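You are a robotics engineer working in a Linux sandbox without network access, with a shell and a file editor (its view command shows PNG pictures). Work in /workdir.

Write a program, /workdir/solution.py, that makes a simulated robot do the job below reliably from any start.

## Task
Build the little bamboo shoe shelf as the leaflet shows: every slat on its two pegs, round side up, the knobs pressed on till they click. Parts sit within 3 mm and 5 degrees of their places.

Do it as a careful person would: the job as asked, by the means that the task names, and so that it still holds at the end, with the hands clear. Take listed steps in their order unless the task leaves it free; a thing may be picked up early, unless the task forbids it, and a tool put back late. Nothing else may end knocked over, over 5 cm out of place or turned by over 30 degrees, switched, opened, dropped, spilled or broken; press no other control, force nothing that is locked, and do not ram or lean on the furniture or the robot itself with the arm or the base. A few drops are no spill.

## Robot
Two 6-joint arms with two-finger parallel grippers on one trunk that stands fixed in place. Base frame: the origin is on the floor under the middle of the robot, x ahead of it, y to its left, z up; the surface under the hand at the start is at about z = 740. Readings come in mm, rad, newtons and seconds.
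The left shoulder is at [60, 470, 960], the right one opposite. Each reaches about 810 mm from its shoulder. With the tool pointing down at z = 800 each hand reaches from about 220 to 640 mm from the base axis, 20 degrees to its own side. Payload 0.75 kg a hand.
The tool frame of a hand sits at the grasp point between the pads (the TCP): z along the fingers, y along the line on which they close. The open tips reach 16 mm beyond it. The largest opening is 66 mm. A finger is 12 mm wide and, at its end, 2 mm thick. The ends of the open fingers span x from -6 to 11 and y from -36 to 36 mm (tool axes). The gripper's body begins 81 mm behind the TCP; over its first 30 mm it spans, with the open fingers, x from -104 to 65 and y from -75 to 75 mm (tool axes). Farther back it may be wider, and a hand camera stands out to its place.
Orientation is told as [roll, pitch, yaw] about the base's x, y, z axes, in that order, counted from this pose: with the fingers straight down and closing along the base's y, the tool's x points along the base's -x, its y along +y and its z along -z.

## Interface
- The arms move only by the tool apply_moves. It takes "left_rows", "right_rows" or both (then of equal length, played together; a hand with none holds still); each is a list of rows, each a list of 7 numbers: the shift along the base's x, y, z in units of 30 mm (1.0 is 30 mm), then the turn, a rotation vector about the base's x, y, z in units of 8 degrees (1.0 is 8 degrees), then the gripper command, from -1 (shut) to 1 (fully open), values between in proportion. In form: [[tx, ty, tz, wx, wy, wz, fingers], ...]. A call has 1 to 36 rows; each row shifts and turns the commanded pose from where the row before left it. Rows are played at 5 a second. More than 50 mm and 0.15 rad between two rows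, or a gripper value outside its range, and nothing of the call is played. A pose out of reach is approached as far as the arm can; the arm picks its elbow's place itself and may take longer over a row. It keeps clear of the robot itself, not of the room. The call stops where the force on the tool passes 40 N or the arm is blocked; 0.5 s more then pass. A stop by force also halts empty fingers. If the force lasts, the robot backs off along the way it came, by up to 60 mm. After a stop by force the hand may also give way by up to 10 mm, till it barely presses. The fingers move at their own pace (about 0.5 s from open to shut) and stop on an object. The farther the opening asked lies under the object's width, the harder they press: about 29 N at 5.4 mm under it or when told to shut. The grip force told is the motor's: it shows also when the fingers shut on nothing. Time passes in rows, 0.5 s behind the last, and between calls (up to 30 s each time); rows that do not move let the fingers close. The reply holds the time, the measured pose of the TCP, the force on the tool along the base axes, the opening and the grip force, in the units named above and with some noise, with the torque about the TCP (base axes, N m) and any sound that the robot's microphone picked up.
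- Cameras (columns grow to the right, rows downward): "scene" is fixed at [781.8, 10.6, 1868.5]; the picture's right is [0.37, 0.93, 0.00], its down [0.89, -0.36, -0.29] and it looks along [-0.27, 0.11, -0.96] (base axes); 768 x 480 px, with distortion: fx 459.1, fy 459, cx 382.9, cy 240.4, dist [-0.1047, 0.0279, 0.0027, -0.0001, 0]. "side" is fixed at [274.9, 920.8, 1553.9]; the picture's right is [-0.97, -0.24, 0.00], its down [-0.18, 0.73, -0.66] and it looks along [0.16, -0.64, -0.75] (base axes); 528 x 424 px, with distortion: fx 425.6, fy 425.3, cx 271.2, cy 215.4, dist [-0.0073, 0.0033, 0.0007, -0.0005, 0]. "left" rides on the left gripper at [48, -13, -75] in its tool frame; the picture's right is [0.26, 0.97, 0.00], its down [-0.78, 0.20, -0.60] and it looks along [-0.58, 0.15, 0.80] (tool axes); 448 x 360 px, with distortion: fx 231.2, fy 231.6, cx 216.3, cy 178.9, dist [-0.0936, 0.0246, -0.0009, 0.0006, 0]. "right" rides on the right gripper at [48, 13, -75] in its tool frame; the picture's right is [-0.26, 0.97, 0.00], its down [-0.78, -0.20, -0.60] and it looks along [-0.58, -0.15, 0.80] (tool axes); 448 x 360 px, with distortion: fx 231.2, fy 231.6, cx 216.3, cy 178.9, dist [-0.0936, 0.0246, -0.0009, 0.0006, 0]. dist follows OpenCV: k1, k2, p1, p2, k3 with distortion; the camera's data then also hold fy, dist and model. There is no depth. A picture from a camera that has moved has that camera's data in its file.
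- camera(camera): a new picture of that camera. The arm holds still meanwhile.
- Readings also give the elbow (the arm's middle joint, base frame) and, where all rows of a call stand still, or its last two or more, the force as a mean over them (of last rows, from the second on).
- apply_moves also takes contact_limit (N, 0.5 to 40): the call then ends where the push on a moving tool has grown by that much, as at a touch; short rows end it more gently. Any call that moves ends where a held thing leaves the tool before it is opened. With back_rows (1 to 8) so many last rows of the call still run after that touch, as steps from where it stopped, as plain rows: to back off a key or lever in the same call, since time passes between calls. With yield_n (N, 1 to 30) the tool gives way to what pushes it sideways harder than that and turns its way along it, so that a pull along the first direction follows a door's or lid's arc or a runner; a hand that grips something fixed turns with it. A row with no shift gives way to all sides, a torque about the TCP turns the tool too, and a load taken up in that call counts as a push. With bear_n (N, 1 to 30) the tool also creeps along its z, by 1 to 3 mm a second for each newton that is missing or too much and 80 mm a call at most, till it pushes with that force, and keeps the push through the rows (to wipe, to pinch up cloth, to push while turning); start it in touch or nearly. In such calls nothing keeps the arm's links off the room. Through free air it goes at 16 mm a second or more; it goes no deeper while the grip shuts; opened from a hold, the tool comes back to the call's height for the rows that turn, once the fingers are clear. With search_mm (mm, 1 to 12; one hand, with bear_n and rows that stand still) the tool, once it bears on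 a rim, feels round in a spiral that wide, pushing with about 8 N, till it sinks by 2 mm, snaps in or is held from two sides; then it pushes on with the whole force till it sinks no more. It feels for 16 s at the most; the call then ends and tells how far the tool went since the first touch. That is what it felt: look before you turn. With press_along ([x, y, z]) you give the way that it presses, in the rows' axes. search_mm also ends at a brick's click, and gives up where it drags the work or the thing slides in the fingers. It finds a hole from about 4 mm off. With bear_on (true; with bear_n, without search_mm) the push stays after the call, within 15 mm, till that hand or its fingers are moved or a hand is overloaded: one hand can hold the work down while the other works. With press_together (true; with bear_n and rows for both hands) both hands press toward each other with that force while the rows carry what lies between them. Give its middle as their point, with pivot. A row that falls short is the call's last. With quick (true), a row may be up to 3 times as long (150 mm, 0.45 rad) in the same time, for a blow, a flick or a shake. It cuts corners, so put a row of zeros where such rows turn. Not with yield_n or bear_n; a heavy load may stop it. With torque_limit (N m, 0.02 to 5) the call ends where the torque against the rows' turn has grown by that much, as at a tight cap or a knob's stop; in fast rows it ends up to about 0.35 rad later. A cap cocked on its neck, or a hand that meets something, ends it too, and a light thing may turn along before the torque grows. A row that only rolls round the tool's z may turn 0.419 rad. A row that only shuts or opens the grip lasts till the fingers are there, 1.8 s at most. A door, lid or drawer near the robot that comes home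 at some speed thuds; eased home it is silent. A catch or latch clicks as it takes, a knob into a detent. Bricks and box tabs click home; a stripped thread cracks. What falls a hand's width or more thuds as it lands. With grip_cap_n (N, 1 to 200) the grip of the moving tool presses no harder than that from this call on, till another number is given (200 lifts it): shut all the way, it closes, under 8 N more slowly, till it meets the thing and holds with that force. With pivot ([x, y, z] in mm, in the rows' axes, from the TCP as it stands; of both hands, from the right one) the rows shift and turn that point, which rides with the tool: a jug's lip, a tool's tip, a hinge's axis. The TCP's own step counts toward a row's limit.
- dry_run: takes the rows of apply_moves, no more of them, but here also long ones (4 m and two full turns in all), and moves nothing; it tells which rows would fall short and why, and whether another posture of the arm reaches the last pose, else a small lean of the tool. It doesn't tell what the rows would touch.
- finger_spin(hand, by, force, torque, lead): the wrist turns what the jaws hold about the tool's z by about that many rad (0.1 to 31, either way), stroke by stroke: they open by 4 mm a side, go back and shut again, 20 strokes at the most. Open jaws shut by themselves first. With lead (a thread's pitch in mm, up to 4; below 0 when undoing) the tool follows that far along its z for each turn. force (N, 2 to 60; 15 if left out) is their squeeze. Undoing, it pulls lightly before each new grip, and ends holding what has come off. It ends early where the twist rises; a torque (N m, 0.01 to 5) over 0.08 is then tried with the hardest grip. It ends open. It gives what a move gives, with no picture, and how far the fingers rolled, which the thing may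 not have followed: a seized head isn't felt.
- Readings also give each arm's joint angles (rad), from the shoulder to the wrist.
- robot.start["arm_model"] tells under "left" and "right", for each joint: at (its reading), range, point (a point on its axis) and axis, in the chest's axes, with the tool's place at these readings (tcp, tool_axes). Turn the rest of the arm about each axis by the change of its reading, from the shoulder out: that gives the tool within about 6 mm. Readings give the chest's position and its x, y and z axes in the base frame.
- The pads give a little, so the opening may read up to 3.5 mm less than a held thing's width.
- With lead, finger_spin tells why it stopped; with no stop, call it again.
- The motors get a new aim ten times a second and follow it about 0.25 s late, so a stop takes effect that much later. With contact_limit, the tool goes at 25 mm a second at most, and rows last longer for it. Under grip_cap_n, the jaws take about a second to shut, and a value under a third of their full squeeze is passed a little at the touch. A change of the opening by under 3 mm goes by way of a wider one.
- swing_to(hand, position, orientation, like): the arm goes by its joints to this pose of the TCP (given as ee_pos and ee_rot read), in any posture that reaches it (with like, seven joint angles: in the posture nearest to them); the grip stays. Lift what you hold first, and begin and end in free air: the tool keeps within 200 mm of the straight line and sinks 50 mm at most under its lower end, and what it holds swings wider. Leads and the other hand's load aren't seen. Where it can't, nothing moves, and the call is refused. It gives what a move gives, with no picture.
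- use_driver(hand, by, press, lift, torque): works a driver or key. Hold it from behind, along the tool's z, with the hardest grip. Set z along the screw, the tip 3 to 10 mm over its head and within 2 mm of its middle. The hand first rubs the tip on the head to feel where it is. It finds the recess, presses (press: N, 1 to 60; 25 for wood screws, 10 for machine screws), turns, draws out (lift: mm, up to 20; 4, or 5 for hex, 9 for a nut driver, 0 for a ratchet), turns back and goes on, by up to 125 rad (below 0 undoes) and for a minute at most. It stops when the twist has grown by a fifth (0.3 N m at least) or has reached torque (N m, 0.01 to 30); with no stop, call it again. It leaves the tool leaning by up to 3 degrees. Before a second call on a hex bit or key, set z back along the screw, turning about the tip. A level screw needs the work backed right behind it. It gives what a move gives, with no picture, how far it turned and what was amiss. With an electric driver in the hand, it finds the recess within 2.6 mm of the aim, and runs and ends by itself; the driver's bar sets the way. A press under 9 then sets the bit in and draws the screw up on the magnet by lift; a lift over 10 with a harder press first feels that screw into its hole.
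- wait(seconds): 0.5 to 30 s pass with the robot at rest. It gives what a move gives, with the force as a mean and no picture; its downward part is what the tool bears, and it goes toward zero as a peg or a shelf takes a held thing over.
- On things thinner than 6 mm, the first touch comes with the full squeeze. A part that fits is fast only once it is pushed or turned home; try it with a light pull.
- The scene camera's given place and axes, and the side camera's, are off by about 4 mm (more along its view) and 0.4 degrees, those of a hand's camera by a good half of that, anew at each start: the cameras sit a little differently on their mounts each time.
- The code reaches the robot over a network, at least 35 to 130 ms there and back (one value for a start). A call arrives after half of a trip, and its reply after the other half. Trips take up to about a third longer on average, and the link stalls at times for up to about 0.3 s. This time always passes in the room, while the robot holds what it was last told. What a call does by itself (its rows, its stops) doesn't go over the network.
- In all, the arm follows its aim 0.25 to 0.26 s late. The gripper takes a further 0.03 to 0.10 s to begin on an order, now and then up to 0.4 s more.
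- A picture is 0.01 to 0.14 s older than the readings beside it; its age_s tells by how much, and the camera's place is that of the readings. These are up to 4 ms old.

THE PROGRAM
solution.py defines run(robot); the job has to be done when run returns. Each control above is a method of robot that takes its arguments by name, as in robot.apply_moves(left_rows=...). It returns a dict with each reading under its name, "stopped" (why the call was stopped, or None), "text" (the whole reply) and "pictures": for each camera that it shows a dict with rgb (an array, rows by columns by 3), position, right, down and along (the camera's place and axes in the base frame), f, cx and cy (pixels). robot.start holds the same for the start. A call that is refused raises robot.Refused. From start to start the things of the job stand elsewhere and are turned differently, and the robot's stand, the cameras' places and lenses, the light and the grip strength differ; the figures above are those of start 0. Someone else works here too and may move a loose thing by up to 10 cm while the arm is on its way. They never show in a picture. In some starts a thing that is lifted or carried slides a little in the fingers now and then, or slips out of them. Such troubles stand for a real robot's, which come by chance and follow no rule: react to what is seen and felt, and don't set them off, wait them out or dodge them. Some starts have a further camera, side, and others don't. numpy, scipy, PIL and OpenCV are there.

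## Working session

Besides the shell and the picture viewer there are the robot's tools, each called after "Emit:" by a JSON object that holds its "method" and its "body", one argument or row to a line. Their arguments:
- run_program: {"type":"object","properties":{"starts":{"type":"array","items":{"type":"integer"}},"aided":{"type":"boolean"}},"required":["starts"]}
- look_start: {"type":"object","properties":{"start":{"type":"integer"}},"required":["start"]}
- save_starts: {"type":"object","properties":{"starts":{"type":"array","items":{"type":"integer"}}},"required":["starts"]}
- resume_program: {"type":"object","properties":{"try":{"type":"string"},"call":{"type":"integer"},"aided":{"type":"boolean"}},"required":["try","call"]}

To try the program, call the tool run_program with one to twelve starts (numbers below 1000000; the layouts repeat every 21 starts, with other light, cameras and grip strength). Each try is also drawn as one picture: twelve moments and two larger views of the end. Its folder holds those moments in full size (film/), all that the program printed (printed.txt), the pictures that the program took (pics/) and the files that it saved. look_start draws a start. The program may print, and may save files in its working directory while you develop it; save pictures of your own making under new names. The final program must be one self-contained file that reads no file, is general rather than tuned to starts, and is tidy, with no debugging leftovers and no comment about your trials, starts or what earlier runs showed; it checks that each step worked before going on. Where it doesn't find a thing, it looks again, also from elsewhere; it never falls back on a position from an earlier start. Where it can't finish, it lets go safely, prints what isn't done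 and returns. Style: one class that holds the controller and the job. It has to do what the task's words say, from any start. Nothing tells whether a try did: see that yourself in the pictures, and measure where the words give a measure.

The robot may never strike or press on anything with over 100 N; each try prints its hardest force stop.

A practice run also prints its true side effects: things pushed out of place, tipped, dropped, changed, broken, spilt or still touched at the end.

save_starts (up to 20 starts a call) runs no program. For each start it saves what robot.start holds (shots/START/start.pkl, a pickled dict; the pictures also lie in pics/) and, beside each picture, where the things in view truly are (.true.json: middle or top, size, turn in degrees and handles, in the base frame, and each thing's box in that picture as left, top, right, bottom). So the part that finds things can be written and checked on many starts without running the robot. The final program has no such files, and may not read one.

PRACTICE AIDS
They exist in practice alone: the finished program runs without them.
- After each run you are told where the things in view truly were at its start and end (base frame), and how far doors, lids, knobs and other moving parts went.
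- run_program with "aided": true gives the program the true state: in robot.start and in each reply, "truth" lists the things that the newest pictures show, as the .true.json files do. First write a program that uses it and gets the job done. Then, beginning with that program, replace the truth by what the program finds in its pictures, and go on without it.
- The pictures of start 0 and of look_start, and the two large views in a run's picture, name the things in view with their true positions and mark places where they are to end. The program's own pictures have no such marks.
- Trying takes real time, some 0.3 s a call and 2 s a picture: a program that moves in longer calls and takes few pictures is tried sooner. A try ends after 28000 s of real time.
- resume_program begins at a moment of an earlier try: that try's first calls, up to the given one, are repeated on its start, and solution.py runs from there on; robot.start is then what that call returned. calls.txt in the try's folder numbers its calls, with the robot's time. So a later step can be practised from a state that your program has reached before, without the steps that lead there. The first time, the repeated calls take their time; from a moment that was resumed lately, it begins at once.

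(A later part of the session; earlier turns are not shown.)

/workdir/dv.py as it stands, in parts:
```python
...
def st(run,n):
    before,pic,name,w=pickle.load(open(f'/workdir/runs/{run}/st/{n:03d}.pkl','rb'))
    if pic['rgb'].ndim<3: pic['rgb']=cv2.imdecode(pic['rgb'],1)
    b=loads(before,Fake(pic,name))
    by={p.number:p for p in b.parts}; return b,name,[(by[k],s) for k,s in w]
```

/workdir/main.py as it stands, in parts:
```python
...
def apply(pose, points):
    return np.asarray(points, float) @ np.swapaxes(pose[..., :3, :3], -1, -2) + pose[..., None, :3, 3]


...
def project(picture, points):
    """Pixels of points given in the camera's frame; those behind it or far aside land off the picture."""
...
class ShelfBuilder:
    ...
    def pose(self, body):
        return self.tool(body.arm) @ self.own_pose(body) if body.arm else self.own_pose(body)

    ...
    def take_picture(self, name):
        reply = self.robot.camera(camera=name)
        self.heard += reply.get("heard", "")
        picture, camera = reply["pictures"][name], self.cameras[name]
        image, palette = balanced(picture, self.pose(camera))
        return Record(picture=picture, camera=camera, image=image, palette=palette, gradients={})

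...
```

```bash
cd /workdir; cat src/g_job.py
```

```text
    # ------------------------------------------------------------ picking and placing

    def calibrate(self, arm):
        """Looks at the frame from a few postures, which shows most of the arm's errors."""
        shoulder = arm.shoulder[:2, 3]
        toward = self.pose(self.frame)[:2, 3] - shoulder
        bearing = np.arctan2(toward[Y], toward[X])
        for radius, height, swing, yaw, tilt in ((400, 1010, 0, 0, 0), (370, 990, 25, -15, -15), (470, 990, 5, 45, 0),
                                                 (480, 990, 0, -30, 20)):
            azimuth = bearing + arm.side * swing * DEG
            spot = shoulder + radius * np.array([np.cos(azimuth), np.sin(azimuth)])
            tool = flat(*spot, azimuth + arm.side * yaw * DEG, height) @ turn(Y, np.pi - tilt * DEG)
            self.travel(arm, self.angles_for(arm, tool))
            self.look(arm.name)
        self.park(arm)

    def sight(self, arm, part):
        """Looks at a part with the hand's camera; if it isn't there, it counts as lost."""
        spread = doubt(8, up=0.2, roll=0.002, yaw=0.12) if self.lies_flat(part) else doubt(4, roll=0.05)
        if not self.confirmed(self.look(arm.name, [(part, spread)]), part):
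            self.lose(part)
            raise Trouble(f"a {part.kind} isn't where it was")

    def pick(self, move):
        arm, part, table = move.arm, move.part, self.grasps[move.part.kind]

        def tool(back):
            return self.pose(part) @ move.spin @ table.approach[move.grasp] @ shift(z=-back)

        self.park(self.arms[arm.side > 0])
        arm.asked, near = table.opening[move.grasp], {"slat": 16, "rail": 26, "post": 30, "knob": 28}[part.kind]
        self.travel(arm, self.angles_for(arm, tool(BACK_OFF)))
        self.sight(arm, part)
        self.straight_to(arm, tool(near + 4))
        self.sight(arm, part)
        if self.miss(arm, tool(near + 4), [PAD]) > 1.5:
            self.ease_to(arm, tool(near), [PAD], 1.5, 3)
        for _ in range(3):
            self.straight_to(arm, tool(0), 5)
            error = apply(self.tool(arm), [PAD])[0] - apply(tool(0), [PAD])[0]
            if norm(error[:2]) < 2 and -2 < error[Z] < 1:
                break
        arm.picked_at = self.tool(arm)
        self.set_opening(arm, 0)
        if not WIDTH[part.kind] - 6 < arm.opening < table.opening[move.grasp] - 3:
            raise Trouble(f"the fingers missed a {part.kind}")
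        self.take_load(arm, part, rough=table.skew[move.grasp] or table.lean[move.grasp])
        self.straight_to(arm, shift(z=self.lift_height(part.kind)) @ self.tool(arm), 6)
        self.check_load(arm)

    def take_load(self, arm, part, rough):
        """Notes a part as held, squared up between the pads."""
        pose = inv(self.tool(arm)) @ self.pose(part)
        if part.kind in ("post", "knob"):
            twist = np.cross(pose[:3, Z], unit(pose[:3, Z] * [1, 0, 1]))
        else:
            across = pose[:3, Y if part.kind == "slat" else X]
            twist = np.cross(across, [0, np.sign(across[Y]), 0])
            twist *= np.arcsin(norm(twist)) / max(norm(twist), 1e-9)
        pose = nudge(shift(*PAD), [0, 0, 0, *twist]) @ shift(*-PAD) @ pose
        pose[Y, 3] = 0
        base = part.seat and part.seat.base
        if base is self.holder:
            part.seat.place = shift(*(inv(self.pose(base)) @ self.pose(part))[:3, 3])
        self.unseat(part)
        if base:
            self.loosen(base, JOSTLE)
        part.arm, arm.load, part.moves = arm, part, part.moves + 1
        self.set_pose(part, pose, doubt())
        self.loosen(part, doubt(2, roll=0.08) if rough else doubt(0.8, 0.5, roll=0.015, pitch=0.025))

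    @staticmethod
    def grips(arm):
        return bool(arm.load) and arm.opening > WIDTH[arm.load.kind] - 8

    def check_load(self, arm, seat=None):
        """Makes sure that the load is still held and the seat still there, and finds how the load sits."""
        part = arm.load
        if not self.grips(arm):
            raise Trouble(f"a {part.kind} has slipped out")
        self.loosen(part, doubt(0.3, 0.15, roll=0.003, pitch=0.006))
        view = self.look(arm.name, [(part, IN_HAND)] + ([(seat.base, ON_TABLE)] if seat else []))
        if not self.confirmed(view, part, 0.35):
            raise Trouble(f"the held {part.kind} can't be made out")
        base = seat and view.support.get(seat.base.number)
        if base and base.points > 40 and base.share < 0.35:
            raise Trouble(f"the {seat.base.kind} isn't where it was")

    def let_go(self, arm, opening):
        self.set_opening(arm, opening)
        self.straight_to(arm, self.tool(arm) @ shift(z=-BACK_OFF))

    def target(self, arm, plan, height):
        """The tool pose that holds the load so high over its place."""
        goal = self.seat_pose(plan.place.seat) if plan.place.seat else plan.place.pose
        return shift(z=height) @ goal @ plan.spin @ inv(self.own_pose(arm.load))

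    def load_errors(self, arm, plan):
        """Where the load's holes, or its foot, are from their places."""
        marks = apply(self.own_pose(arm.load), MARKS[arm.load.kind])
        return apply(self.tool(arm), marks) - apply(self.target(arm, plan, 0), marks)

    def line_up(self, arm, plan, height, offset):
        for _ in range(3):
            marks = apply(self.own_pose(arm.load), MARKS[arm.load.kind])
            self.ease_to(arm, offset @ self.target(arm, plan, height), marks, 0.9, 4)
            self.check_load(arm, plan.place.seat)
            if self.miss(arm, offset @ self.target(arm, plan, height), marks) < 1.3:
                break

    def clicked(self):
        return self.heard.rfind("snap") > self.heard.rfind("pop")

    def lower(self, arm, plan, heights, offset=np.eye(4)):
        """Takes the load down by stages till it is held up, presses a knob on till it clicks, then eases off."""
        lead, self.heard = joint_angles(inv(arm.shoulder) @ arm.command) - arm.angles, ""
        for height in heights:
            self.straight_to(arm, offset @ self.target(arm, plan, height), 3)
            if self.load_errors(arm, plan)[:, Z].mean() > height + 4.2:
                break
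        for _ in range(6 if arm.load.kind == "knob" and plan.place.seat else 0):
            height = self.load_errors(arm, plan)[0, Z]
            if not self.clicked() and -5 < height < 9:
                self.straight_to(arm, offset @ self.target(arm, plan, height - 4), 3)
        self.report(arm, plan)
        self.play(arm, [arm.shoulder @ links(arm.angles + lead)[-1]], rest=1)

    def insert(self, arm, plan):
        """Lowers the load onto its pegs or into its hole; where it is held up, lifts it and aims anew."""
        part, seat = arm.load, plan.place.seat
        depth = self.seat_depth(part.kind)
        self.straight_to(arm, self.target(arm, plan, depth + 12))
        self.check_load(arm, seat)
        for attempt in range(8):
            offset = shift(*0.25 * max(attempt - 1, 0) * np.array([np.cos(2.4 * attempt), np.sin(2.4 * attempt)]))
            self.line_up(arm, plan, depth + 4, offset)
            self.lower(arm, plan, np.linspace(depth - 5, -1, 2 + int(depth // 18)), offset)
            self.loosen(seat.base, JOSTLE)
            if part.kind == "knob" and self.clicked():
                return
            self.loosen(part, doubt(0.5, 0.2, roll=0.01, pitch=0.03))
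            self.cov[arm.wander, arm.wander] += np.diag(np.square(doubt(1.5, roll=0.005)))
            self.check_load(arm, seat)
            heights = self.load_errors(arm, plan)[:, Z]
            if self.clicked() if part.kind == "knob" else heights.max() < depth / 2 - 1.5:
                return
            self.straight_to(arm, shift(z=depth + 9 - heights.min()) @ self.tool(arm), 4)
            self.check_load(arm, seat)
        raise Trouble(f"a {part.kind} won't go into its place")

    def put(self, arm, plan):
        part, seat = arm.load, plan.place.seat
        self.travel(arm, self.angles_for(arm, self.target(arm, plan, self.lift_height(part.kind) + 5)))
        self.check_load(arm, seat)
        if seat:
            self.insert(arm, plan)
        else:
            self.straight_to(arm, self.target(arm, plan, 8))
            self.lower(arm, plan, (0, -1.5))
        pose = self.pose(part)
        self.set_opening(arm, WIDTH[part.kind] + 11)
        part.arm = arm.load = None
        if seat:
            self.put_in_seat(part, seat)
        else:
            self.set_pose(part, flat(*pose[:2, 3], heading(pose), plan.place.pose[Z, 3]), ON_TABLE * [0.4, 0.4, 1, 1, 1, 0.6])
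        self.straight_to(arm, self.tool(arm) @ shift(z=-BACK_OFF))
        if seat and part.kind == "knob":
            home = self.clicked()
        else:
            self.sight(arm, part)
            home = not seat or self.seat_error(part) < 3.5
        if not home:
            self.unseat(part)
            raise Trouble(f"a {part.kind} hasn't gone home")

    def seat_error(self, part):
        marks = MARKS[part.kind]
        return norm(apply(self.pose(part), marks) - apply(self.seat_pose(part.seat), marks), axis=1).max()

    def report(self, arm, plan):
        pass

    # ------------------------------------------------------------ the job

    def due_step(self):
        """The seats of the leaflet's first step that isn't complete."""
        return next((seats for seats in self.steps if not all(seat.part for seat in seats)), None)

    def spare_parts(self):
        """Parts that wait for a seat; a post in a hole that isn't due yet may still be moved on."""
        holes = self.steps[1] + self.holder_seats
        waiting = holes[[bool(seat.part) for seat in holes].index(False):]
        return [part for part in self.parts[2:] if not part.lost and not part.arm
                and (not part.seat or any(part.seat is seat for seat in waiting))]

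    def best_move(self, parts, **options):
        """The cheapest move among parts of one kind, by way of stopovers where going straight is awkward."""
        moves = [Record(cost=np.inf)]
        for relay in (False, True) if parts else ():
            for part in parts:
                moves.append(self.plan_move(part, self.onward_costs(part, relay, **options)))
                if moves[-1].cost < (np.inf if relay else 1.5):
                    break
            best = min(moves, key=lambda move: move.cost)
            if best.cost < (np.inf if relay else 11):
                return best
        return None

    def move_aside(self, part):
        """A move to a stopover from which the part can be fetched when the last of its kind is due."""
        last = max(step for step, seats in enumerate(self.steps) if seats[0].kind == part.kind)
        return self.best_move([part], coming=self.built_before(last), detour=np.inf)

    def clear_way(self, part):
        """A move that takes away a loose part which keeps the hands from this one."""
        for other in self.spare_parts() if np.isinf(self.pick_costs(part).min()) else ():
            if other is not part and not other.seat and norm(self.pose(other)[:2, 3] - self.pose(part)[:2, 3]) < 300:
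                other.lost = True
                helps = np.isfinite(self.pick_costs(part).min())
                other.lost = False
                if helps:
                    self.keep_clear.append((self.pose(part), np.array([120, 120, 10])))
                    move = self.move_aside(other)
                    if move:
                        return move
        return None

    def prepare(self, spare):
        """A move that lays a part ready which couldn't go straight to its seat once the posts stand."""
        for kind in ("slat", "knob", "rail"):
            for pair in self.share_out([part for part in spare if part.kind == kind]):
                if pair.extra >= RELAY_COST and pair.part.moves < 2 + pair.part.setbacks:
                    move = self.move_aside(pair.part) or self.clear_way(pair.part)
                    if move and (not move.part.moves or move.cost < pair.now + pair.extra + 3):
                        return move
        return None

    def next_move(self, step):
        """Strays go first, then the parts that are best used in this step."""
        spare = sorted(self.spare_parts(), key=lambda part: part.setbacks)
        due = [part for part in spare if part.kind == step[0].kind]
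        pairs = [] if step is self.steps[1] else self.share_out(due)
        move = self.best_move([part for part in due if not part.seat and not self.lies_flat(part)])
        if not move and step is self.steps[1] and not any(seat.part for seat in step):
            move = self.prepare(spare)
        if not move and step is self.steps[0]:
            move = self.best_move([pair.part for pair in pairs if not pair.seat.anchors])
        if not move and step is self.steps[2]:
            move = self.best_move([max(due, key=lambda part: self.pick_costs(part, self.built_before(3)).min())] if due else [])
        move = move or self.best_move(due) or next(filter(None, map(self.clear_way, due)), None)
        if not move:
            raise Trouble(f"no {step[0].kind} can be brought to its place")
        return move

    def bring(self, arm, onward=None):
        """Puts the load into a seat or, if that isn't due or keeps failing, somewhere to wait."""
        part = arm.load
        plan = onward and self.plan_put(arm, onward)
        if not plan or plan.cost > 25:
            detour = np.inf if part.kind != self.due_step()[0].kind else 50 * (part.setbacks % 3 == 2)
            plan = self.plan_put(arm, self.onward_costs(part, True, detour=detour))
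        if not np.isfinite(plan.cost):
            raise Trouble(f"the {part.kind} sits badly in the fingers")
        self.put(arm, plan)

    def give_back(self, arm):
        """Sets the load down by touch where it was taken."""
        above = shift(z=self.lift_height(arm.load.kind) + 20) @ arm.picked_at
        try:
            self.travel(arm, self.angles_for(arm, above))
            drop = np.linspace(0, arm.picked_at[Z, 3] - self.tool(arm)[Z, 3], 20)
            self.play(arm, shift(z=drop) @ arm.command, contact_limit=8)
        except Trouble as trouble:
            print("Setting down:", trouble)
        self.forget_load(arm)

    def forget_load(self, arm):
        part, arm.load = arm.load, None
        part.home, part.arm, self.mean[part.slot] = self.pose(part), None, 0
        self.lose(part)
        self.let_go(arm, WIDTH[part.kind] + 14)

    def recover(self):
        """Gets the hands clear, finds all parts anew, and goes on with a load that is still held."""
        for arm in self.arms:
            if arm.load and not self.grips(arm):
                self.forget_load(arm)
            elif arm.load and arm.load.setbacks % 4 == 0:
                self.straight_to(arm, shift(z=self.lift_height(arm.load.kind)) @ self.tool(arm), 5)
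                self.give_back(arm)
            elif arm.load and not arm.parked:
                self.straight_to(arm, shift(z=self.lift_height(arm.load.kind)) @ self.tool(arm), 5)
            elif not arm.parked:
                self.let_go(arm, max(arm.asked, arm.opening + 11) if arm.asked == 0 else arm.asked)
        self.survey()
        for arm in self.arms:
            if arm.load:
                self.bring(arm)

    def assemble(self):
        """Works through the leaflet, checking the whole table after each step and after each setback."""
        upset, setbacks = False, 0
        while setbacks < 10 and sum(part.moves for part in self.parts) < 80:
            try:
                if upset:
                    self.recover()
                upset, step = False, self.due_step()
                if not step:
                    return
                move = self.next_move(step)
                self.current = move.part
                self.pick(move)
                self.bring(move.arm, move.onward)
                if step is not self.due_step():
                    self.survey()
            except (Trouble, self.robot.Refused) as trouble:
                self.note(trouble)
                upset, setbacks = True, setbacks + 1
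                self.current.setbacks += 1

    def note(self, trouble):
        pass

    def build(self):
        self.survey()
        for arm in self.arms:
            self.calibrate(arm)
        side = np.sign(self.pose(self.holder)[Y, 3] - self.pose(self.frame)[Y, 3])
        self.steps[1].sort(key=lambda seat: (side * seat.place[Y, 3], -seat.place[X, 3]))
        self.assemble()

    def finish(self):
        """Sets down what is still held, gets both hands clear and tells what isn't done."""
        for arm, action in product(self.arms, (self.give_back, self.park)):
            try:
                if arm.load or action == self.park:
                    action(arm)
            except (Trouble, self.robot.Refused) as trouble:
                print("Getting clear:", trouble)
        for name, seats in zip(("lower slats", "posts", "top rails", "knobs", "upper slats"), self.steps):
            missing = sum(not seat.part for seat in seats)
            if missing:
                print(f"Not done: {missing} of the {len(seats)} {name}.")
```

```bash
cd /workdir; cat src/z_dev.py; cat mk.sh rs.sh lg.sh dv.py ov.py sub.py; cat src/x2.py src/x1.py src/x3.py; ls runs
```

```text
# ======== development only
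import pickle, time, traceback, os, sys, functools
np.set_printoptions(suppress=True, linewidth=200, precision=2)
class Dev:
    limit=6000; n=0; calls=0; f=None; t0=time.time(); log=[]
def L(*a):
    if Dev.f is None: Dev.f=open('dev.txt','w')
    print(*a,file=Dev.f,flush=True)
def nm(b): return f"{b.kind}{b.number//6}"
def overlay(view,sc=2):
    im=cv2.resize(np.ascontiguousarray(view.picture['rgb'][:,:,::-1]),None,fx=sc,fy=sc,interpolation=cv2.INTER_CUBIC)
    if hasattr(view,'edges'):
        for u,g in zip(view.edges.pixel,view.good):
            cv2.circle(im,tuple(int(round(((x+.5)*sc-.5)*8)) for x in u),6,(0,255,0) if g else (0,0,255),-1,cv2.LINE_AA,3)
    return im[::-1,::-1] if view.camera.arm else im
import io
class Pk(pickle.Pickler):
    def persistent_id(s,o): return s.ids.get(id(o))
def dumps(b):
    f=io.BytesIO(); p=Pk(f); p.ids={id(v):k for k,v in b.models.items()}; p.dump({k:v for k,v in vars(b).items() if k not in('robot','models','grasps')}); return f.getvalue()
def loads(data,robot=None):
    b=ShelfBuilder.__new__(ShelfBuilder); Dev.models=getattr(Dev,'models',None) or models(); b.models=Dev.models; b.grasps={k:grasp_table(k) for k in WIDTH}; b.robot=robot
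    u=pickle.Unpickler(io.BytesIO(data)); u.persistent_load=lambda k:b.models[k]; vars(b).update(u.load()); return b
def wrap(name):
    def deco(f):
        old=getattr(ShelfBuilder,name)
        setattr(ShelfBuilder,name,lambda self,*a,**k:f(old,self,*a,**k))
    return deco
@wrap('look')
def _(old,self,name,watched=()):
    before=dumps(self); t=time.process_time(); v=old(self,name,watched); Dev.n+=1
    bodies=self.visible_bodies(v); S=v.support
    if not getattr(Dev,'off',0):
        os.makedirs('st',exist_ok=True); pic=dict(v.picture); pic['rgb']=cv2.imencode('.png',pic['rgb'])[1]
        pickle.dump((before,pic,name,[(w.number,s) for w,s in watched]),open(f'st/{Dev.n:03d}.pkl','wb'))
    L(f'  look#{Dev.n} c{Dev.calls} {name} agree {self.agreement([b for b in bodies if not b.arm],S):.2f} n{len(S)}',' '.join(f'{nm(b)}:{S[b.number].share:.2f}/{S[b.number].score:.2f}/{S[b.number].points}' for b in bodies if b.number in S and (S[b.number].share<.55 or any(b is w for w,_ in watched))),f'{time.process_time()-t:.1f}s')
    return v
class Late(Exception): pass
class Spy:
    def __init__(s,r): s.r=r; s.start=r.start; s.Refused=r.Refused
    def __getattr__(s,k):
        def f(**kw):
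            if time.time()-Dev.t0>Dev.limit: raise Late
            rep=getattr(s.r,k)(**kw); Dev.calls+=1
            Dev.log.append((k,kw,{a:b for a,b in rep.items() if a not in('pictures',)}))
            extra={a:b for a,b in rep.items() if not a.startswith(('left_','right_','chest')) and 'joints allow' not in a and a not in('text','time_s','pictures','truth') and b}
            if extra and k!='dry_run': L('  !!',Dev.calls,extra)
            if k=='camera' and kw['camera']=='scene' and not os.path.exists('scene.pkl'): pickle.dump((s.start,rep),open('scene.pkl','wb'))
            return rep
        return f
def dev_run(robot,body):
    b=ShelfBuilder(Spy(robot))
    try: body(b)
    except Exception: L(traceback.format_exc()); print(traceback.format_exc().splitlines()[-1])
    finish(b)
def finish(b):
    pickle.dump(dumps(b),open('end.pkl','wb')); print('seated',[sum(bool(s.part) for s in st) for st in b.steps],'calls',Dev.calls)
    pickle.dump(Dev.log,open('calls.pkl','wb')); L('real',round(time.time()-Dev.t0),'cpu',round(time.process_time()),'seated',[sum(bool(s.part) for s in st) for st in b.steps])
def f1(v,k=1): return '['+' '.join(f'{x:.{k}f}' for x in np.ravel(v))+']'
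def g6(v): return f1(v[:3])+f1(np.array(v[3:])/DEG)
def lastF(arm):
    r=[x[2] for x in Dev.log if x[0]=='apply_moves'][-1]; return f1(r.get(arm.name+'_mean force',r[arm.name+'_ft_force']),0)
@wrap('straight_to')
def _(old,self,arm,tool,*a):
    e0=gap(tool,self.tool(arm)); r=old(self,arm,tool,*a); L(f'    to c{Dev.calls} {g6(e0)} left {g6(gap(tool,self.tool(arm)))} F{lastF(arm)}'); return r
@wrap('travel')
def _(old,self,arm,goal):
    c=Dev.calls; r=old(self,arm,goal); L(f'   travel {arm.name} c{c}-{Dev.calls} q{f1(goal,2)} left {g6(gap(self.true_links(arm,goal)[-1],self.true_links(arm,arm.angles)[-1]))}'); return r
@wrap('set_opening')
def _(old,self,arm,o):
    r=old(self,arm,o); L(f'   opening {o:.0f} c{Dev.calls} -> {arm.opening} {r[arm.name+"_finger_force"]}'); return r
@wrap('pick')
def _(old,self,m):
    pickle.dump(dumps(self),open(f'b{Dev.calls:04d}.pkl','wb')) if not getattr(Dev,'off',0) else 0
    t=self.grasps[m.part.kind]; G=t.held[m.grasp]; L(f'PICK c{Dev.calls} {nm(m.part)} at {f1(self.pose(m.part)[:3,3],0)} {m.arm.name} cost {m.cost:.1f} tcp {f1(G[:3,3],0)} tilt {np.arccos(-G[2,2])*np.sign(-G[2,0])/DEG:.0f} skew {t.skew[m.grasp]/DEG:.0f} lean {t.lean[m.grasp]/DEG:.0f} t{time.time()-Dev.t0:.0f}'); return old(self,m)
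@wrap('put')
def _(old,self,arm,p):
    s=p.place.seat; L(f'PUT c{Dev.calls} {nm(arm.load)} {s.name[0]+f1(s.name[1:],0) if s else "table"+f1([*p.place.pose[:2,3],heading(p.place.pose)/DEG],0)} cost {p.cost:.1f}'); return old(self,arm,p)
@wrap('check_load')
def _(old,self,arm,*s):
    part=arm.load; a=self.own_pose(part)@shift(); c=inv(a)@shift(*PAD)
    try: return old(self,arm,*s)
    finally:
        if part.arm: L(f'   load moved {g6(gap(self.own_pose(part)@c,shift(*PAD)))} open {arm.opening}')
@wrap('report')
def _(old,self,arm,plan): L(f'   SEAT off {f1(self.load_errors(arm,plan))} F{lastF(arm)}')
@wrap('ease_to')
def _(old,self,arm,tool,*a):
    c=Dev.calls; Dev.tr=[]; e0=gap(tool,self.tool(arm)); old(self,arm,tool,*a); L(f'    ease c{c}-{Dev.calls} {f1(e0[:3])}>'+''.join(f1(gap(tool,t)[:3]) for t in Dev.tr)+f1(gap(tool,self.tool(arm))[3:]/DEG))
@wrap('follow')
def _(old,self,arm,*a):
    r=old(self,arm,*a); getattr(Dev,'tr',[]).append(self.tool(arm)); return r
@wrap('sight')
def _(old,self,arm,part):
    a=self.pose(part)
    try: return old(self,arm,part)
    finally: L(f'   sight moved {g6(gap(self.pose(part),a))}'+(f' seat {g6(gap(self.pose(part),self.pose(part.seat.base)@part.seat.place))}' if part.seat else ''))
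@wrap('note')
def _(old,self,t): L('TROUBLE',Dev.calls,t)
@wrap('survey')
def _(old,self):
    a={p.number:(p.lost,None if p.lost else self.pose(p)) for p in self.parts}; old(self)
    L('SURVEY',Dev.calls,[(nm(p),'lost' if p.lost else f1([*self.pose(p)[:3,3],heading(self.pose(p))/DEG],0)) for p in self.parts if p.lost or (Dev.calls>9 and (a[p.number][0] or norm(gap(a[p.number][1],self.pose(p))[:3])>3))])
def resume(robot,path,body):
    Dev.calls=int(path[-8:-4]); Dev.n=500
    b=loads(pickle.load(open('/workdir/runs/'+path,'rb')),Spy(robot))
    try: body(b)
    except Exception: L(traceback.format_exc()); print(traceback.format_exc().splitlines()[-1])
    finish(b)
#!/bin/bash
cd /workdir/src; cat [a-h]_*.py > ../main.py; cat ../main.py z_dev.py $1 > ../solution.py; python3 -m py_compile ../solution.py
#!/bin/bash
cat > src/x4.py <<EOT
def body(b):
    b.assemble()
    b.finish()
def run(robot): resume(robot,'$1',body)
EOT
./mk.sh x4.py
#!/bin/bash
# lg.sh run startpattern [n]
sed -n "/$2/,\$p" runs/$1/dev.txt | grep -v '^  File\|^    [a-z_]*[.(]\|\^\|^    try\|^    def\|^    raise\|^    return' | cut -c1-${4:-160} | head -${3:-60}
exec(open('/workdir/main.py').read()); _src=open('/workdir/src/z_dev.py').read()
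exec(_src[:_src.index("@wrap('look')")]+_src[_src.index("def f1("):_src.index("def lastF")])
class Fake:
    def __init__(s,pic,name): s.p={name:pic}
    def camera(s,camera): return {'pictures':s.p}
def st(run,n):
    before,pic,name,w=pickle.load(open(f'/workdir/runs/{run}/st/{n:03d}.pkl','rb'))
    if pic['rgb'].ndim<3: pic['rgb']=cv2.imdecode(pic['rgb'],1)
    b=loads(before,Fake(pic,name))
    by={p.number:p for p in b.parts}; return b,name,[(by[k],s) for k,s in w]
exec(open('/workdir/dv.py').read())
run,cols,sc=sys.argv[1],int(sys.argv[2]),float(sys.argv[3]); ims=[]
for n in sys.argv[4:]:
    r=run
    if ':' in n: r,n=n.split(':')
    raw=n.endswith('r'); k=int(n.rstrip('r')); b,name,w=st(r,k); v=b.look(name,w)
    if raw: v=Record(picture=v.picture,camera=v.camera)
    elif b.visible_bodies(v): m=b.mean; b.fit(v,b.visible_bodies(v),m)
    im=np.ascontiguousarray(overlay(v)); im=cv2.resize(im,(int(896*sc),int(720*sc)) if cols>1 else None,fx=sc,fy=sc,interpolation=cv2.INTER_AREA); cv2.putText(im,r[-7:]+':'+n,(4,16),0,.6,(0,255,255),2); ims.append(im)
while len(ims)%cols: ims.append(ims[0]*0)
cv2.imwrite('/workdir/v/a.png',np.vstack([np.hstack(ims[i:i+cols]) for i in range(0,len(ims),cols)]))
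def sub(f,*pairs):
    f='/workdir/src/'+f; s=open(f).read()
    for a,b in zip(pairs[::2],pairs[1::2]):
        assert s.count(a)==1,(f,a,s.count(a)); s=s.replace(a,b)
    open(f,'w').write(s)
def cut(f,a,b,new):
    f='/workdir/src/'+f; s=open(f).read(); assert s.count(a)==1,(f,a,s.count(a)); i=s.index(a); j=s.index(b,i+1) if b else len(s)
    open(f,'w').write(s[:i]+new+s[j:])
def body(b): b.build(); b.finish()
def run(robot): dev_run(robot,body)
def body(b):
    b.survey()
    L('lost',[nm(p) for p in b.parts if p.lost],len(b.leaflets),b.table_front)
    for arm in b.arms:
        b.calibrate(arm); L(b.mean[arm.offset]*1000,b.mean[arm.flex]*1000,b.mean[arm.base],b.mean[b.cameras[arm.name].slot])
        if arm.side>0:
            for g in (0.45,0.38,0.3,0.24,0.18,0.12):
                q=np.array([-.5,0.9,STRAIGHT_ELBOW+g,0,1.3,0]); st=gap(arm.shoulder@links(q)[-1],arm.command)
                L(g,b.robot.dry_run(left_rows=[[*(st[:3]/30).tolist(),*(st[3:]/8/DEG).tolist(),1]])['text'][:200])
        b.park(arm)
    L([(nm(p),b.pose(p)[:2,3].round(1).tolist(),round(heading(b.pose(p))/DEG,1)) for p in b.parts if not p.lost])
    pickle.dump(({k:v for k,v in vars(b).items() if k!='robot'}),open('state.pkl','wb'))
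def run(robot): dev_run(robot,body)
def body(b):
    arm=b.arms[0]; out=[]; rng=np.random.default_rng(1)
    def go(tag,path,rest=1):
        r=b.play(arm,arm.shoulder@links(np.array(path))[-1],rest); out.append((tag,np.array(path[-1]),arm.angles.copy(),r['time_s'],r['left_ft_force'],r['left_torque']))
    for pi,q0 in enumerate((np.array([-0.75,0.62,1.05,0,1.45,-0.8]),np.array([-0.6,0.1,2.0,0.1,1.1,-0.3]))):
        b.follow(arm,[q0]); c0=joint_angles(inv(arm.shoulder)@arm.command)
        s=np.where(joint_angles(shift(z=-5)@links(c0)[-1])-c0>-1e-5,1,-1); L(s)
        A=np.array([12,60,22,18,18,22])/1000*s
        for name,prof,nd in (('lin6',np.linspace(1,0,7),2),('lin12',np.linspace(1,0,13),4),('ease8',np.linspace(1,0,9)**2,6),('ease16',np.linspace(1,0,17)**2,12)):
            for k in range(12):
                T=nudge(links(c0)[-1],rng.normal(size=6)*[.5,.5,.5,.002,.002,.002]); c=joint_angles(T)
                go(f'{pi}{name}',[c-A]+list(c-np.outer(prof,A)),1)
                go(f'D{pi}{name}',joint_angles(shift(z=np.linspace(0,-6,nd+1)[1:])@T),1)
    pickle.dump(out,open('id.pkl','wb'))
def run(robot): dev_run(robot,body)
004_start0
005_start19
005_start3
006_start3
007_start0
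007_start1
007_start10
007_start2
007_start3
007_start4
007_start5
007_start6
007_start7
007_start8
007_start9
008_start3
009_start3
010_start3
011_start3
012_start3
013_start3
013_start8
014_start3
015_start11
015_start12
015_start13
015_start14
015_start15
015_start16
015_start17
015_start18
015_start19
015_start20
015_start3
015_start8
016_start13
017_start21
017_start22
017_start23
017_start24
017_start25
017_start26
017_start27
017_start28
017_start29
017_start30
017_start31
017_start32
w
```

```bash
cd /workdir; grep -n "look#11[5-9]\|look#12[0-7]" runs/017_start28/dev.txt | head -3; awk '/look#112 /,/look#128 /' runs/017_start28/dev.txt | cut -c1-200; cat t53.py
```

```text
460:  look#115 c361 left agree 0.85 n4 post28:0.87/0.69/147 1.8s
464:  look#116 c363 left agree 0.94 n12 frame23:0.99/0.77/136 post28:0.64/0.48/110 1.0s
467:  look#117 c365 left agree 0.95 n11 frame23:0.97/0.72/117 post28:0.71/0.53/115 1.3s
  look#112 c353 left agree 0.93 n13 post27:0.93/0.81/72 0.3s
   sight moved [-0.2 0.0 0.3][-0.3 0.3 -0.0] seat [-0.1 0.0 0.2][-0.3 0.3 0.0]
PICK c353 post28 at [528 552 747] left cost 0.0 tcp [4 0 124] tilt 0 skew 0 lean 0 t1887
   travel left c353-354 q[0.15 0.49 1.31 0.01 1.34 0.07] left [-0.2 1.5 -0.2][1.1 -0.1 0.2]
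  look#113 c355 left agree 0.87 n4 post28:0.91/0.73/95 0.2s
   sight moved [-0.1 -0.1 0.1][0.0 -0.0 0.0] seat [0.1 -3.0 0.6][0.1 -0.3 0.0]
    to c356 [-0.5 1.3 -20.4][1.2 -0.0 0.3] left [1.2 0.6 -0.7][-0.1 0.1 -0.2] F[1 1 3]
  look#114 c357 left agree 0.84 n4 post28:0.89/0.75/114 1.2s
   sight moved [-0.0 -0.1 0.0][0.0 -0.0 0.0] seat [0.1 -3.1 0.7][0.1 -0.3 0.0]
    to c358 [1.1 0.6 -34.1][-0.1 0.1 -0.2] left [1.4 -0.9 0.1][0.2 -0.0 0.3] F[2 0 5]
   opening 0 c359 -> 22.3 30.6
    to c360 [0.0 0.0 40.0][0.0 0.0 0.0] left [-0.7 -1.0 -0.6][-0.1 -0.1 -0.1] F[1 -1 -7]
  look#115 c361 left agree 0.85 n4 post28:0.87/0.69/147 1.8s
   load moved [0.8 -0.1 0.5][0.7 0.9 -0.1] open 22.3
PUT c361 post28 frame[-68 145 18] cost 0.0
   travel left c361-362 q[-0.54 0.16 1.82 0.04 1.16 -0.53] left [-1.8 0.3 -7.9][-1.0 0.8 -0.1]
  look#116 c363 left agree 0.94 n12 frame23:0.99/0.77/136 post28:0.64/0.48/110 1.0s
   load moved [-0.1 -0.1 -0.2][-0.1 -0.5 -0.1] open 22.3
    to c364 [-1.1 0.5 -23.2][-1.1 1.5 -0.3] left [1.6 0.0 2.9][-0.0 -0.5 -0.0] F[0 -1 4]
  look#117 c365 left agree 0.95 n11 frame23:0.97/0.72/117 post28:0.71/0.53/115 1.3s
   load moved [2.2 -1.2 -2.2][0.3 -0.5 -0.0] open 22.3
    ease c365-367 [3.9 1.1 -7.4]>[-0.7 -0.8 1.4][-0.1 -0.5 0.0][0.0 -0.0 0.0]
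  look#118 c368 left agree 0.94 n10 frame23:0.96/0.70/114 post28:0.73/0.50/113 2.5s
   load moved [1.7 -0.9 -1.4][0.7 1.1 -0.2] open 22.3
    ease c368-372 [1.5 0.3 -1.5]>[-0.7 -1.0 -0.3][0.7 1.1 0.2][0.8 -0.0 -0.2][-0.7 1.2 0.1][0.2 0.0 -0.0]
  look#119 c373 left agree 0.94 n10 frame23:0.97/0.73/112 post28:0.75/0.56/114 1.0s
   load moved [0.3 -0.2 0.8][0.2 0.1 0.3] open 22.3
    ease c373-374 [-0.3 1.4 0.6]>[0.6 0.1 0.4][-0.1 0.0 -0.0]
  look#120 c375 left agree 0.95 n10 frame23:0.99/0.73/111 post28:0.72/0.57/116 1.2s
   load moved [2.3 -1.0 -0.7][0.7 1.1 -0.5] open 22.3
    to c376 [2.6 0.9 -9.1][0.6 -1.1 -0.6] left [-3.2 2.5 -8.3][0.4 1.1 0.0] F[4 -2 19]
   SEAT off [5.5 -3.4 21.2] F[4 -2 19]
  look#121 c378 left agree 0.92 n11 frame23:0.96/0.75/103 post28:0.71/0.57/136 1.8s
   load moved [1.1 0.8 2.4][-0.1 10.4 -0.8] open 22.3
    to c379 [0.0 0.0 5.5][0.0 0.0 0.0] left [-0.5 -0.1 -2.4][-0.2 -0.1 -0.1] F[-0 -1 -7]
  look#122 c380 left agree 0.93 n11 frame23:0.97/0.76/93 post28:0.70/0.55/136 1.7s
   load moved [0.1 -0.1 -0.1][0.3 -0.1 0.7] open 22.3
    ease c380-382 [-5.4 2.0 -4.5]>[-1.2 -3.2 3.0][0.3 -0.8 0.5][-0.0 0.0 -0.0]
  look#123 c383 left agree 0.95 n11 frame23:1.00/0.78/89 post28:0.72/0.59/143 2.2s
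   load moved [2.1 -1.0 0.2][1.5 3.7 0.3] open 22.3
    ease c383-387 [1.4 -0.2 1.4]>[-0.0 0.9 -0.3][-0.7 -1.7 -0.2][0.6 -0.1 -0.5][-0.9 -0.2 0.4][0.0 -0.2 0.2]
  look#124 c388 left agree 0.93 n11 frame23:1.00/0.80/101 post28:0.64/0.50/120 1.8s
   load moved [0.0 0.1 0.0][0.1 -0.1 0.1] open 22.3
    to c389 [-0.9 -0.2 -8.4][-0.0 -0.1 0.3] left [0.6 1.1 -0.3][-0.1 -0.0 -0.2] F[1 -1 5]
    to c390 [0.6 1.1 -7.3][-0.1 -0.0 -0.2] left [-0.3 0.3 0.1][-0.1 0.1 0.1] F[0 -1 5]
    to c391 [-0.3 0.3 -6.9][-0.1 0.1 0.1] left [0.7 -0.5 -0.3][-0.1 0.1 0.1] F[1 -1 5]
   SEAT off [-0.5 0.7 -0.8] F[1 -1 5]
  look#125 c393 left agree 0.93 n11 frame23:0.99/0.85/112 post28:0.64/0.53/114 1.7s
   load moved [-0.2 0.0 -0.6][-0.4 -1.5 0.1] open 22.3
   opening 34 c394 -> 34.3 0.0
    to c395 [-15.5 -4.2 52.6][0.0 0.0 0.0] left [1.2 3.5 -4.0][0.2 0.5 0.4] F[1 -0 -7]
  look#126 c396 left agree 0.84 n12 post28:0.18/0.10/78 4.0s
   sight moved [-0.1 -0.1 -0.0][-0.0 -0.0 0.0]
TROUBLE 396 a post isn't where it was
   opening 34 c397 -> 34.3 0.1
    to c398 [-16.2 -3.6 52.4][0.0 0.0 0.0] left [-0.5 -2.0 1.5][-0.2 -0.2 0.0] F[1 -0 -7]
   travel left c398-399 q[1.35 -0.30 1.75 0.00 1.69 0.00] left [-1.2 -0.3 -0.5][1.0 0.9 0.2]
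  look#127 c400 scene agree 0.97 n21  0.5s
SURVEY 400 [('post28', 'lost')]
TROUBLE 400 no post can be brought to its place
  look#128 c401 scene agree 0.96 n21  0.3s
import pickle,sys,numpy as np
np.set_printoptions(suppress=True,precision=2,linewidth=200)
names='r18 r45 r73 r100 r128 zsh zbot rten ztip rtip zcham zbase'.split()
D=[pickle.load(open(f,'rb')) for f in sys.argv[1:]]
for data in D+[sum(D,[])]:
    s=np.zeros(12); X=[np.zeros(d[0].shape[1]) for d in data]
    for it in range(12):
        H=np.eye(12)*1.; g=np.zeros(12); keep=[]
        for (J,S,o,w,pr),x in zip(data,X):
            W=w/(1+((o-J@x-S@s)*np.sqrt(w)/(2 if it<3 else .6))**2)/.3
            A=(J.T*W)@J+np.diag(pr**-2); B=(J.T*W)@S; a=(J.T*W)@o; Ai=np.linalg.inv(A)
            H+=(S.T*W)@S-B.T@Ai@B; g+=(S.T*W)@o-B.T@Ai@a; keep.append((Ai,a,B))
        s=np.linalg.solve(H,g); X=[Ai@(a-B@s) for Ai,a,B in keep]
    print(' '.join(f'{n}:{v:.2f}({e:.2f})' for n,v,e in zip(names,s,np.sqrt(np.diag(np.linalg.inv(H))))))
```

```bash
cd /workdir; cat sm.py; python3 sm.py 017_start28 | cut -c1-180 | head -60
```

```text
import sys,re
for r in sys.argv[1:]:
    out=[];
    for l in open(f'runs/{r}/dev.txt'):
        if l.startswith('PICK'):
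            m=re.match(r'PICK c(\d+) (\w+) at \[(.*?)\] (\w)\w+ cost (\S+) tcp \S+ \S+ \S+ tilt (\S+) skew (\S+) lean (\S+)',l); out.append(f'\n c{m[1]} {m[2]} {m[4]} t{m[6]}'+(f' sk{m[7]}' if m[7]!='0' else '')+(f' ln{m[8]}' if m[8]!='0' else ''))
        elif l.startswith('PUT'): out.append(' >'+re.match(r'PUT c\d+ \w+ (.*?\])',l)[1].replace('frame','').replace('table','T')+' ')
        elif 'SEAT' in l: out.append('.')
        elif l.startswith('TROUBLE'): out.append(' !'+l.split()[1]+' '+' '.join(l.split()[2:])[:28])
    t=''.join(out).split('\n')[1:]
    print('==',r,'|'.join(x for x in t if not ('slat' in x and x.endswith(' .'))))
== 017_start28  c168 knob44 r t0 >T[241 10 0] .| c187 post25 l t-46 >[68 -145 18] .| c215 post26 l t19 >[-68 -145 18] . !238 a post hasn't gone home| c243 post26 l t19 >[-68 -145 1
```

```bash
cd /workdir; export OMP_NUM_THREADS=1; python3 ov.py 017_start28 2 0.9 115 116 118 120
```

```text
(no output)
```

View /workdir/v/a.png

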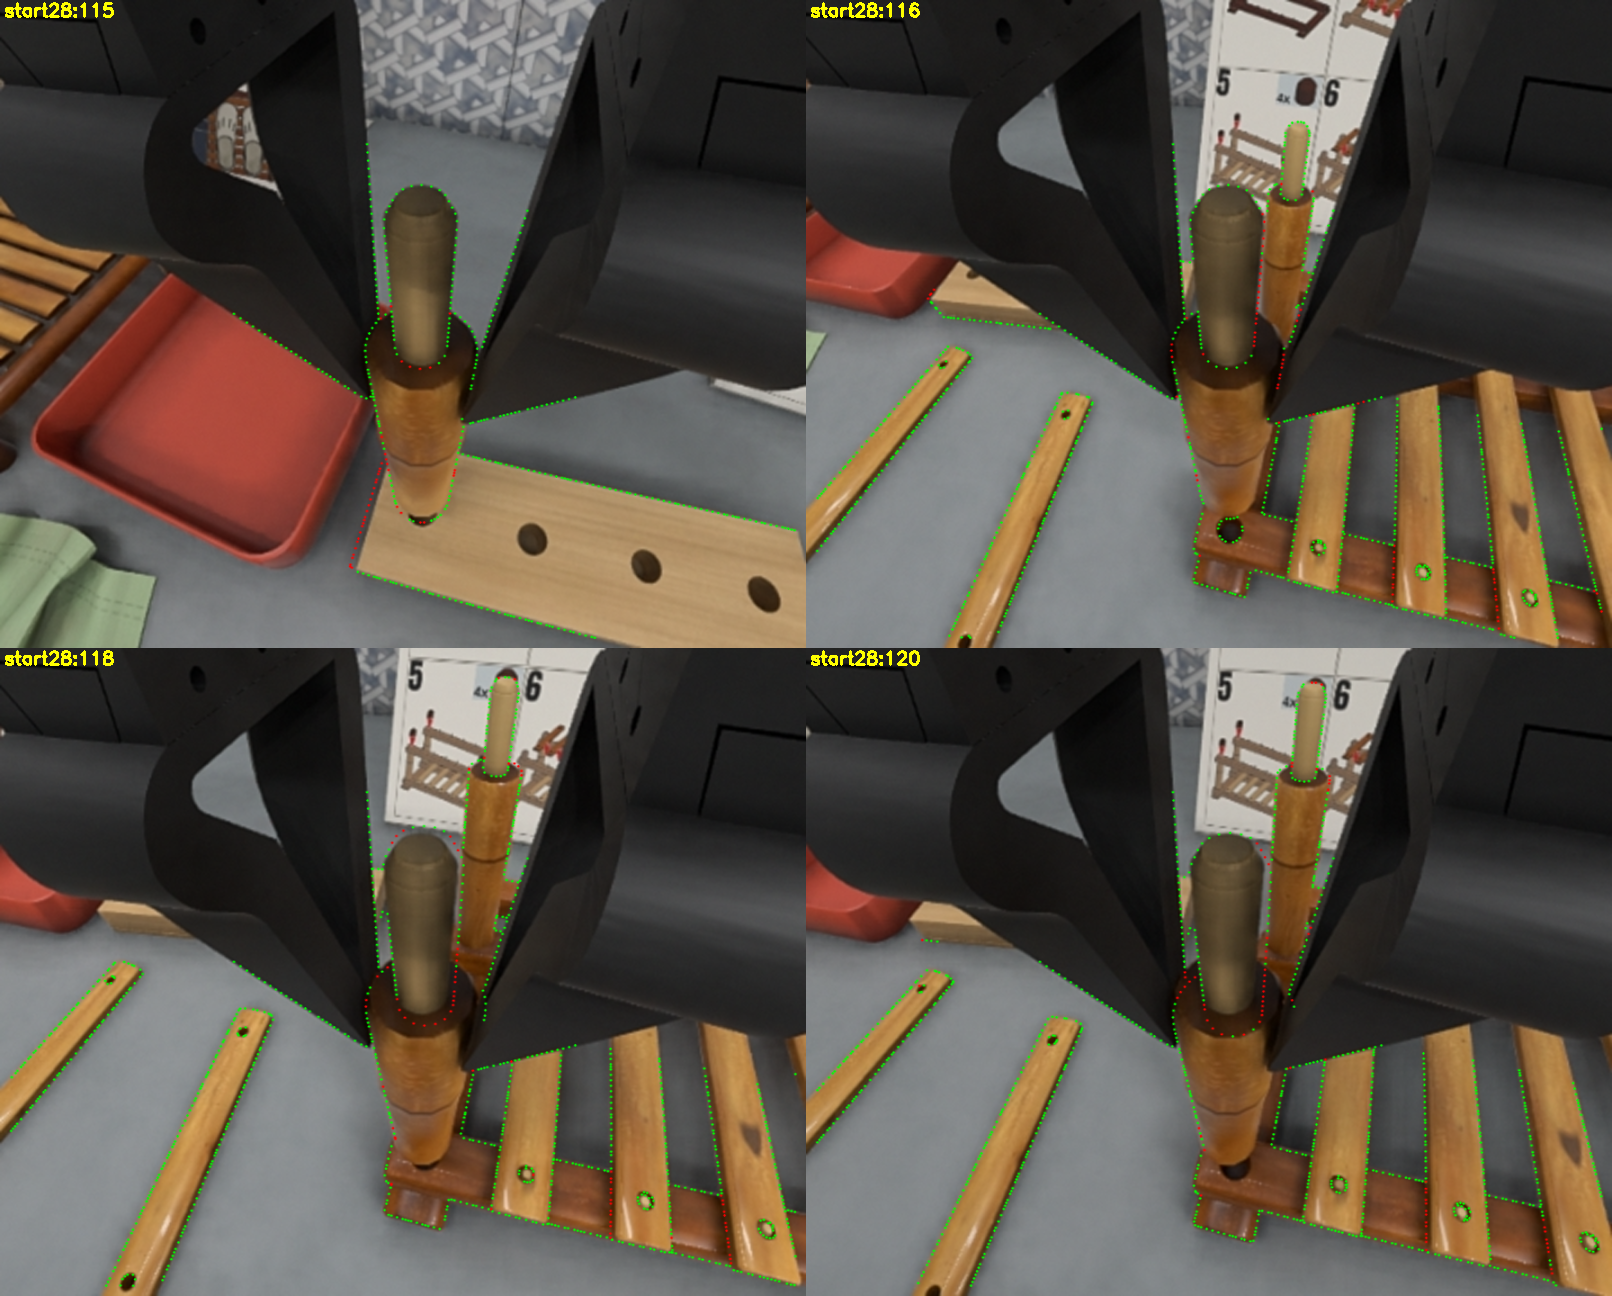

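```bash
cd /workdir; for r in runs/017_*; do echo "== $r: $(grep -c ^PICK $r/dev.txt) picks; $(grep '^TROUBLE' $r/dev.txt | cut -d' ' -f2- | cut -c1-48 | awk '{k=$0; sub(/^[0-9]+ /,"",k); if(k!=p) printf "%s; ", $0; p=k}')"; done; grep -h "thud\|leaves\|left the" runs/01[57]_*/dev.txt | cut -c1-200 | head -30
```

```text
== runs/017_start21: 25 picks; 147 a slat hasn't gone home; 365 a post hasn't gone home; 
== runs/017_start22: 15 picks; 283 a post won't go into its place; 981 a post isn't where it was; 
== runs/017_start23: 26 picks; 195 a rail isn't where it was; 312 a post won't go into its place; 434 a post hasn't gone home; 782 a slat hasn't gone home; 876 the held slat can't be made out; 
== runs/017_start24: 16 picks; 309 a post won't go into its place; 564 a post hasn't gone home; 837 a post isn't where it was; 868 a rail hasn't gone home; 900 a rail isn't where it was; 930 a rail hasn't gone home; 
== runs/017_start25: 25 picks; 332 a post won't go into its place; 622 a post hasn't gone home; 712 a post won't go into its place; 732 a post hasn't gone home; 910 the held rail can't be made out; 1000 a rail won't go into its place; 1076 a knob isn't where it was; 
== runs/017_start26: 26 picks; 148 the right arm stopped: stopped in row 10 (ri; 374 a post won't go into its place; 
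== runs/017_start27: 25 picks; 355 a post hasn't gone home; 
== runs/017_start28: 18 picks; 238 a post hasn't gone home; 396 a post isn't where it was; 400 no post can be brought to its place; 456 a rail hasn't gone home; 545 a rail isn't where it was; 
== runs/017_start29: 26 picks; 169 a slat hasn't gone home; 400 a post hasn't gone home; 583 the right arm stopped: stopped in row 13 (ri; 584 the right arm stopped: stopped in row 2 (rig; 585 the right arm stopped: stopped in row 9 (rig; 636 a knob isn't where it was; 845 the held slat can't be made out; 
== runs/017_start30: 26 picks; 160 a slat won't go into its place; 253 a slat hasn't gone home; 
== runs/017_start31: 17 picks; 355 a post won't go into its place; 564 a post hasn't gone home; 875 a knob won't go into its place; 
== runs/017_start32: 17 picks; 50 a slat isn't where it was; 348 a post hasn't gone home; 567 a post isn't where it was; 571 no post can be brought to its place; 650 a rail hasn't gone home; 682 no rail can be brought to its place; 
  !! 60 {'stopped': 'stopped in row 14 (left hand): the held thing left the tool; the commanded pose is now the measured one', 'stopped in row 14 (left hand)': 'the held thing left the tool; the comma
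TROUBLE 60 the left arm stopped: stopped in row 14 (left hand): the held thing left the tool; the commanded pose is now the measured one
  !! 505 {'heard': 'thud', 'stops so far': '2, the hardest at 40 N'}
  !! 424 {'heard': 'thud, thud'}
  !! 148 {'stopped': 'stopped in row 10 (right hand): the held thing left the tool; the commanded pose is now the measured one', 'stopped in row 10 (right hand)': 'the held thing left the tool; the co
TROUBLE 148 the right arm stopped: stopped in row 10 (right hand): the held thing left the tool; the commanded pose is now the measured one
```

```bash
cd /workdir; cat t52.py; ls runs/017_start21; tail -30 runs/017_start21/printed.txt | cut -c1-300
```

```text
exec(open('/workdir/dv.py').read())
import re,glob
SH=float(os.environ.get('SH',128))
def shape_rows(L,sol):
    r=np.hypot(L[:,0],L[:,1]); z=L[:,2]; rad=np.c_[L[:,:2]/r[:,None],0*z]; up=np.array([0,0,1.])
    body=r>9; ten=(~body)&(z>100); D=[]
    for k in (18,45,73,100,128): D.append(rad*(body*np.maximum(0,1-abs(z-k)/27.5))[:,None])
    D.append(up*(body&(z>SH-.05))[:,None]); D.append(up*(body&(z<18.05))[:,None])
    D.append(rad*(ten&(z<POST_LENGTH-3.3))[:,None]); D.append(up*(ten&(z>POST_LENGTH-.05))[:,None]); D.append(rad*(ten*np.clip((z-POST_LENGTH+3.4)/3.4,0,1))[:,None]); D.append(up*(ten&(abs(z-POST_LENGTH+3.4)<.05))[:,None]); D.append(up*(ten&(z<SH+.05))[:,None])
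    return np.stack(D,1)
names='r18 r45 r73 r100 r128 zsh zbot rten ztip rtip zcham zbase'.split()
out=[]
for run in sys.argv[2:]:
    for l in open(f'runs/{run}/dev.txt'):
        m=re.match(r'  look#(\d+) c\d+ (left|right) agree (\S+)',l)
        if not m or float(m[3])<.8 or int(m[1])<45 or int(m[1])%2: continue
        b,name,w=st(run,int(m[1])); C=b.pose(b.cameras[name])
        posts=[s.part for s in b.steps[1] if s.part and norm(b.pose(s.part)[:3,3]+[0,0,128]-C[:3,3])<230]
        if not posts or any(s.part for s in b.steps[2]): continue
        for p in posts: b.put_in_seat(p,p.seat,b.pose(b.frame)@p.seat.place)
        v=b.take_picture(name); bodies=posts+[b.frame]+[s.part for s in b.steps[0]]; prior=b.mean
        b.fit(v,bodies,prior); cov,sup=b.fit(v,bodies,prior)
        if b.frame.number not in sup or sup[b.frame.number].points<60: continue
        e=b.outlines(v,bodies); P=b.edge_points(e,bodies); pix,sl=pixel_slopes(v,b.pose(v.camera),P,e.normal)
        off,cl=edge_offsets(v,e,pix,np.maximum(3,1.8*e.scale))
        J=np.c_[sl@to_twist(C[:3,3]),np.zeros((len(pix),4*len(posts))),np.eye(9)[e.material]-np.eye(9)[e.behind]]; S=np.zeros((len(pix),12))
        for i,p in enumerate(posts):
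            k=e.owner==i; J[k,6+4*i:10+4*i]=(sl[k]@to_twist(b.pose(p)[:3,3]))[:,[0,1,3,4]]
            # undo the fitted height of the post
            dz=(b.pose(b.frame)@p.seat.place)[2,3]-b.pose(p)[2,3]; off[k]-=sl[k,2]*dz
            S[k]=np.einsum('npk,nk->np',shape_rows(e.local[k],0)@b.pose(p)[:3,:3].T,sl[k,:3])
        pr=np.r_[[5]*3,[.03]*3,[.7,.7,.006,.006]*len(posts),[.15]*9]
        out.append((J,S,off,cl/np.maximum(1,e.scale/3)**2,pr))
pickle.dump(out,open(sys.argv[1],'wb')); print(len(out))
b0025.pkl
b0049.pkl
b0097.pkl
b0120.pkl
b0152.pkl
b0179.pkl
b0215.pkl
b0235.pkl
b0257.pkl
b0284.pkl
b0309.pkl
b0341.pkl
b0369.pkl
b0395.pkl
b0421.pkl
b0448.pkl
b0477.pkl
b0497.pkl
b0530.pkl
b0563.pkl
b0587.pkl
b0608.pkl
b0631.pkl
b0655.pkl
b0680.pkl
calls.pkl
calls.txt
dev.txt
end.pkl
film
film.png
pics
printed.txt
scene.pkl
solution.py
st
seated [5, 4, 2, 4, 5] calls 708
```

```bash
cd /workdir; export OMP_NUM_THREADS=1; cat > t54.py <<'E'
exec(open('/workdir/dv.py').read())
import re
ims=[]
for run in sys.argv[1:]:
    L=open(f'runs/{run}/dev.txt').read()
    ms=list(re.finditer(r'PUT c\d+ post.*?look#(\d+)',L,re.S))
    for m in (ms[0],ms[-1]):
        b,name,w=st(run,int(m[1])); v=b.take_picture(name); part=w[0][0]
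        px=project(v.picture,apply(inv(b.pose(v.camera))@b.pose(part),[[0,0,0],[0,0,165]])); c=px.mean(0).astype(int)
        im=np.pad(np.clip(v.image,0,255).astype(np.uint8),((150,150),(150,150),(0,0)))[c[1]+150-125:c[1]+150+125,c[0]+150-55:c[0]+150+55][::-1,::-1,::-1]
        im=cv2.resize(im,None,fx=1.9,fy=1.9,interpolation=cv2.INTER_CUBIC); cv2.putText(im,run[-2:]+':'+m[1],(4,16),0,.5,(0,255,255),1); ims.append(im)
cv2.imwrite('v/a.png',np.vstack([np.hstack(ims[i:i+8]) for i in range(0,len(ims),8)]))
E
python3 t54.py 017_start2{1,2,3,4,5,6} 017_start3{1,2}
```

```text
(no output)
```

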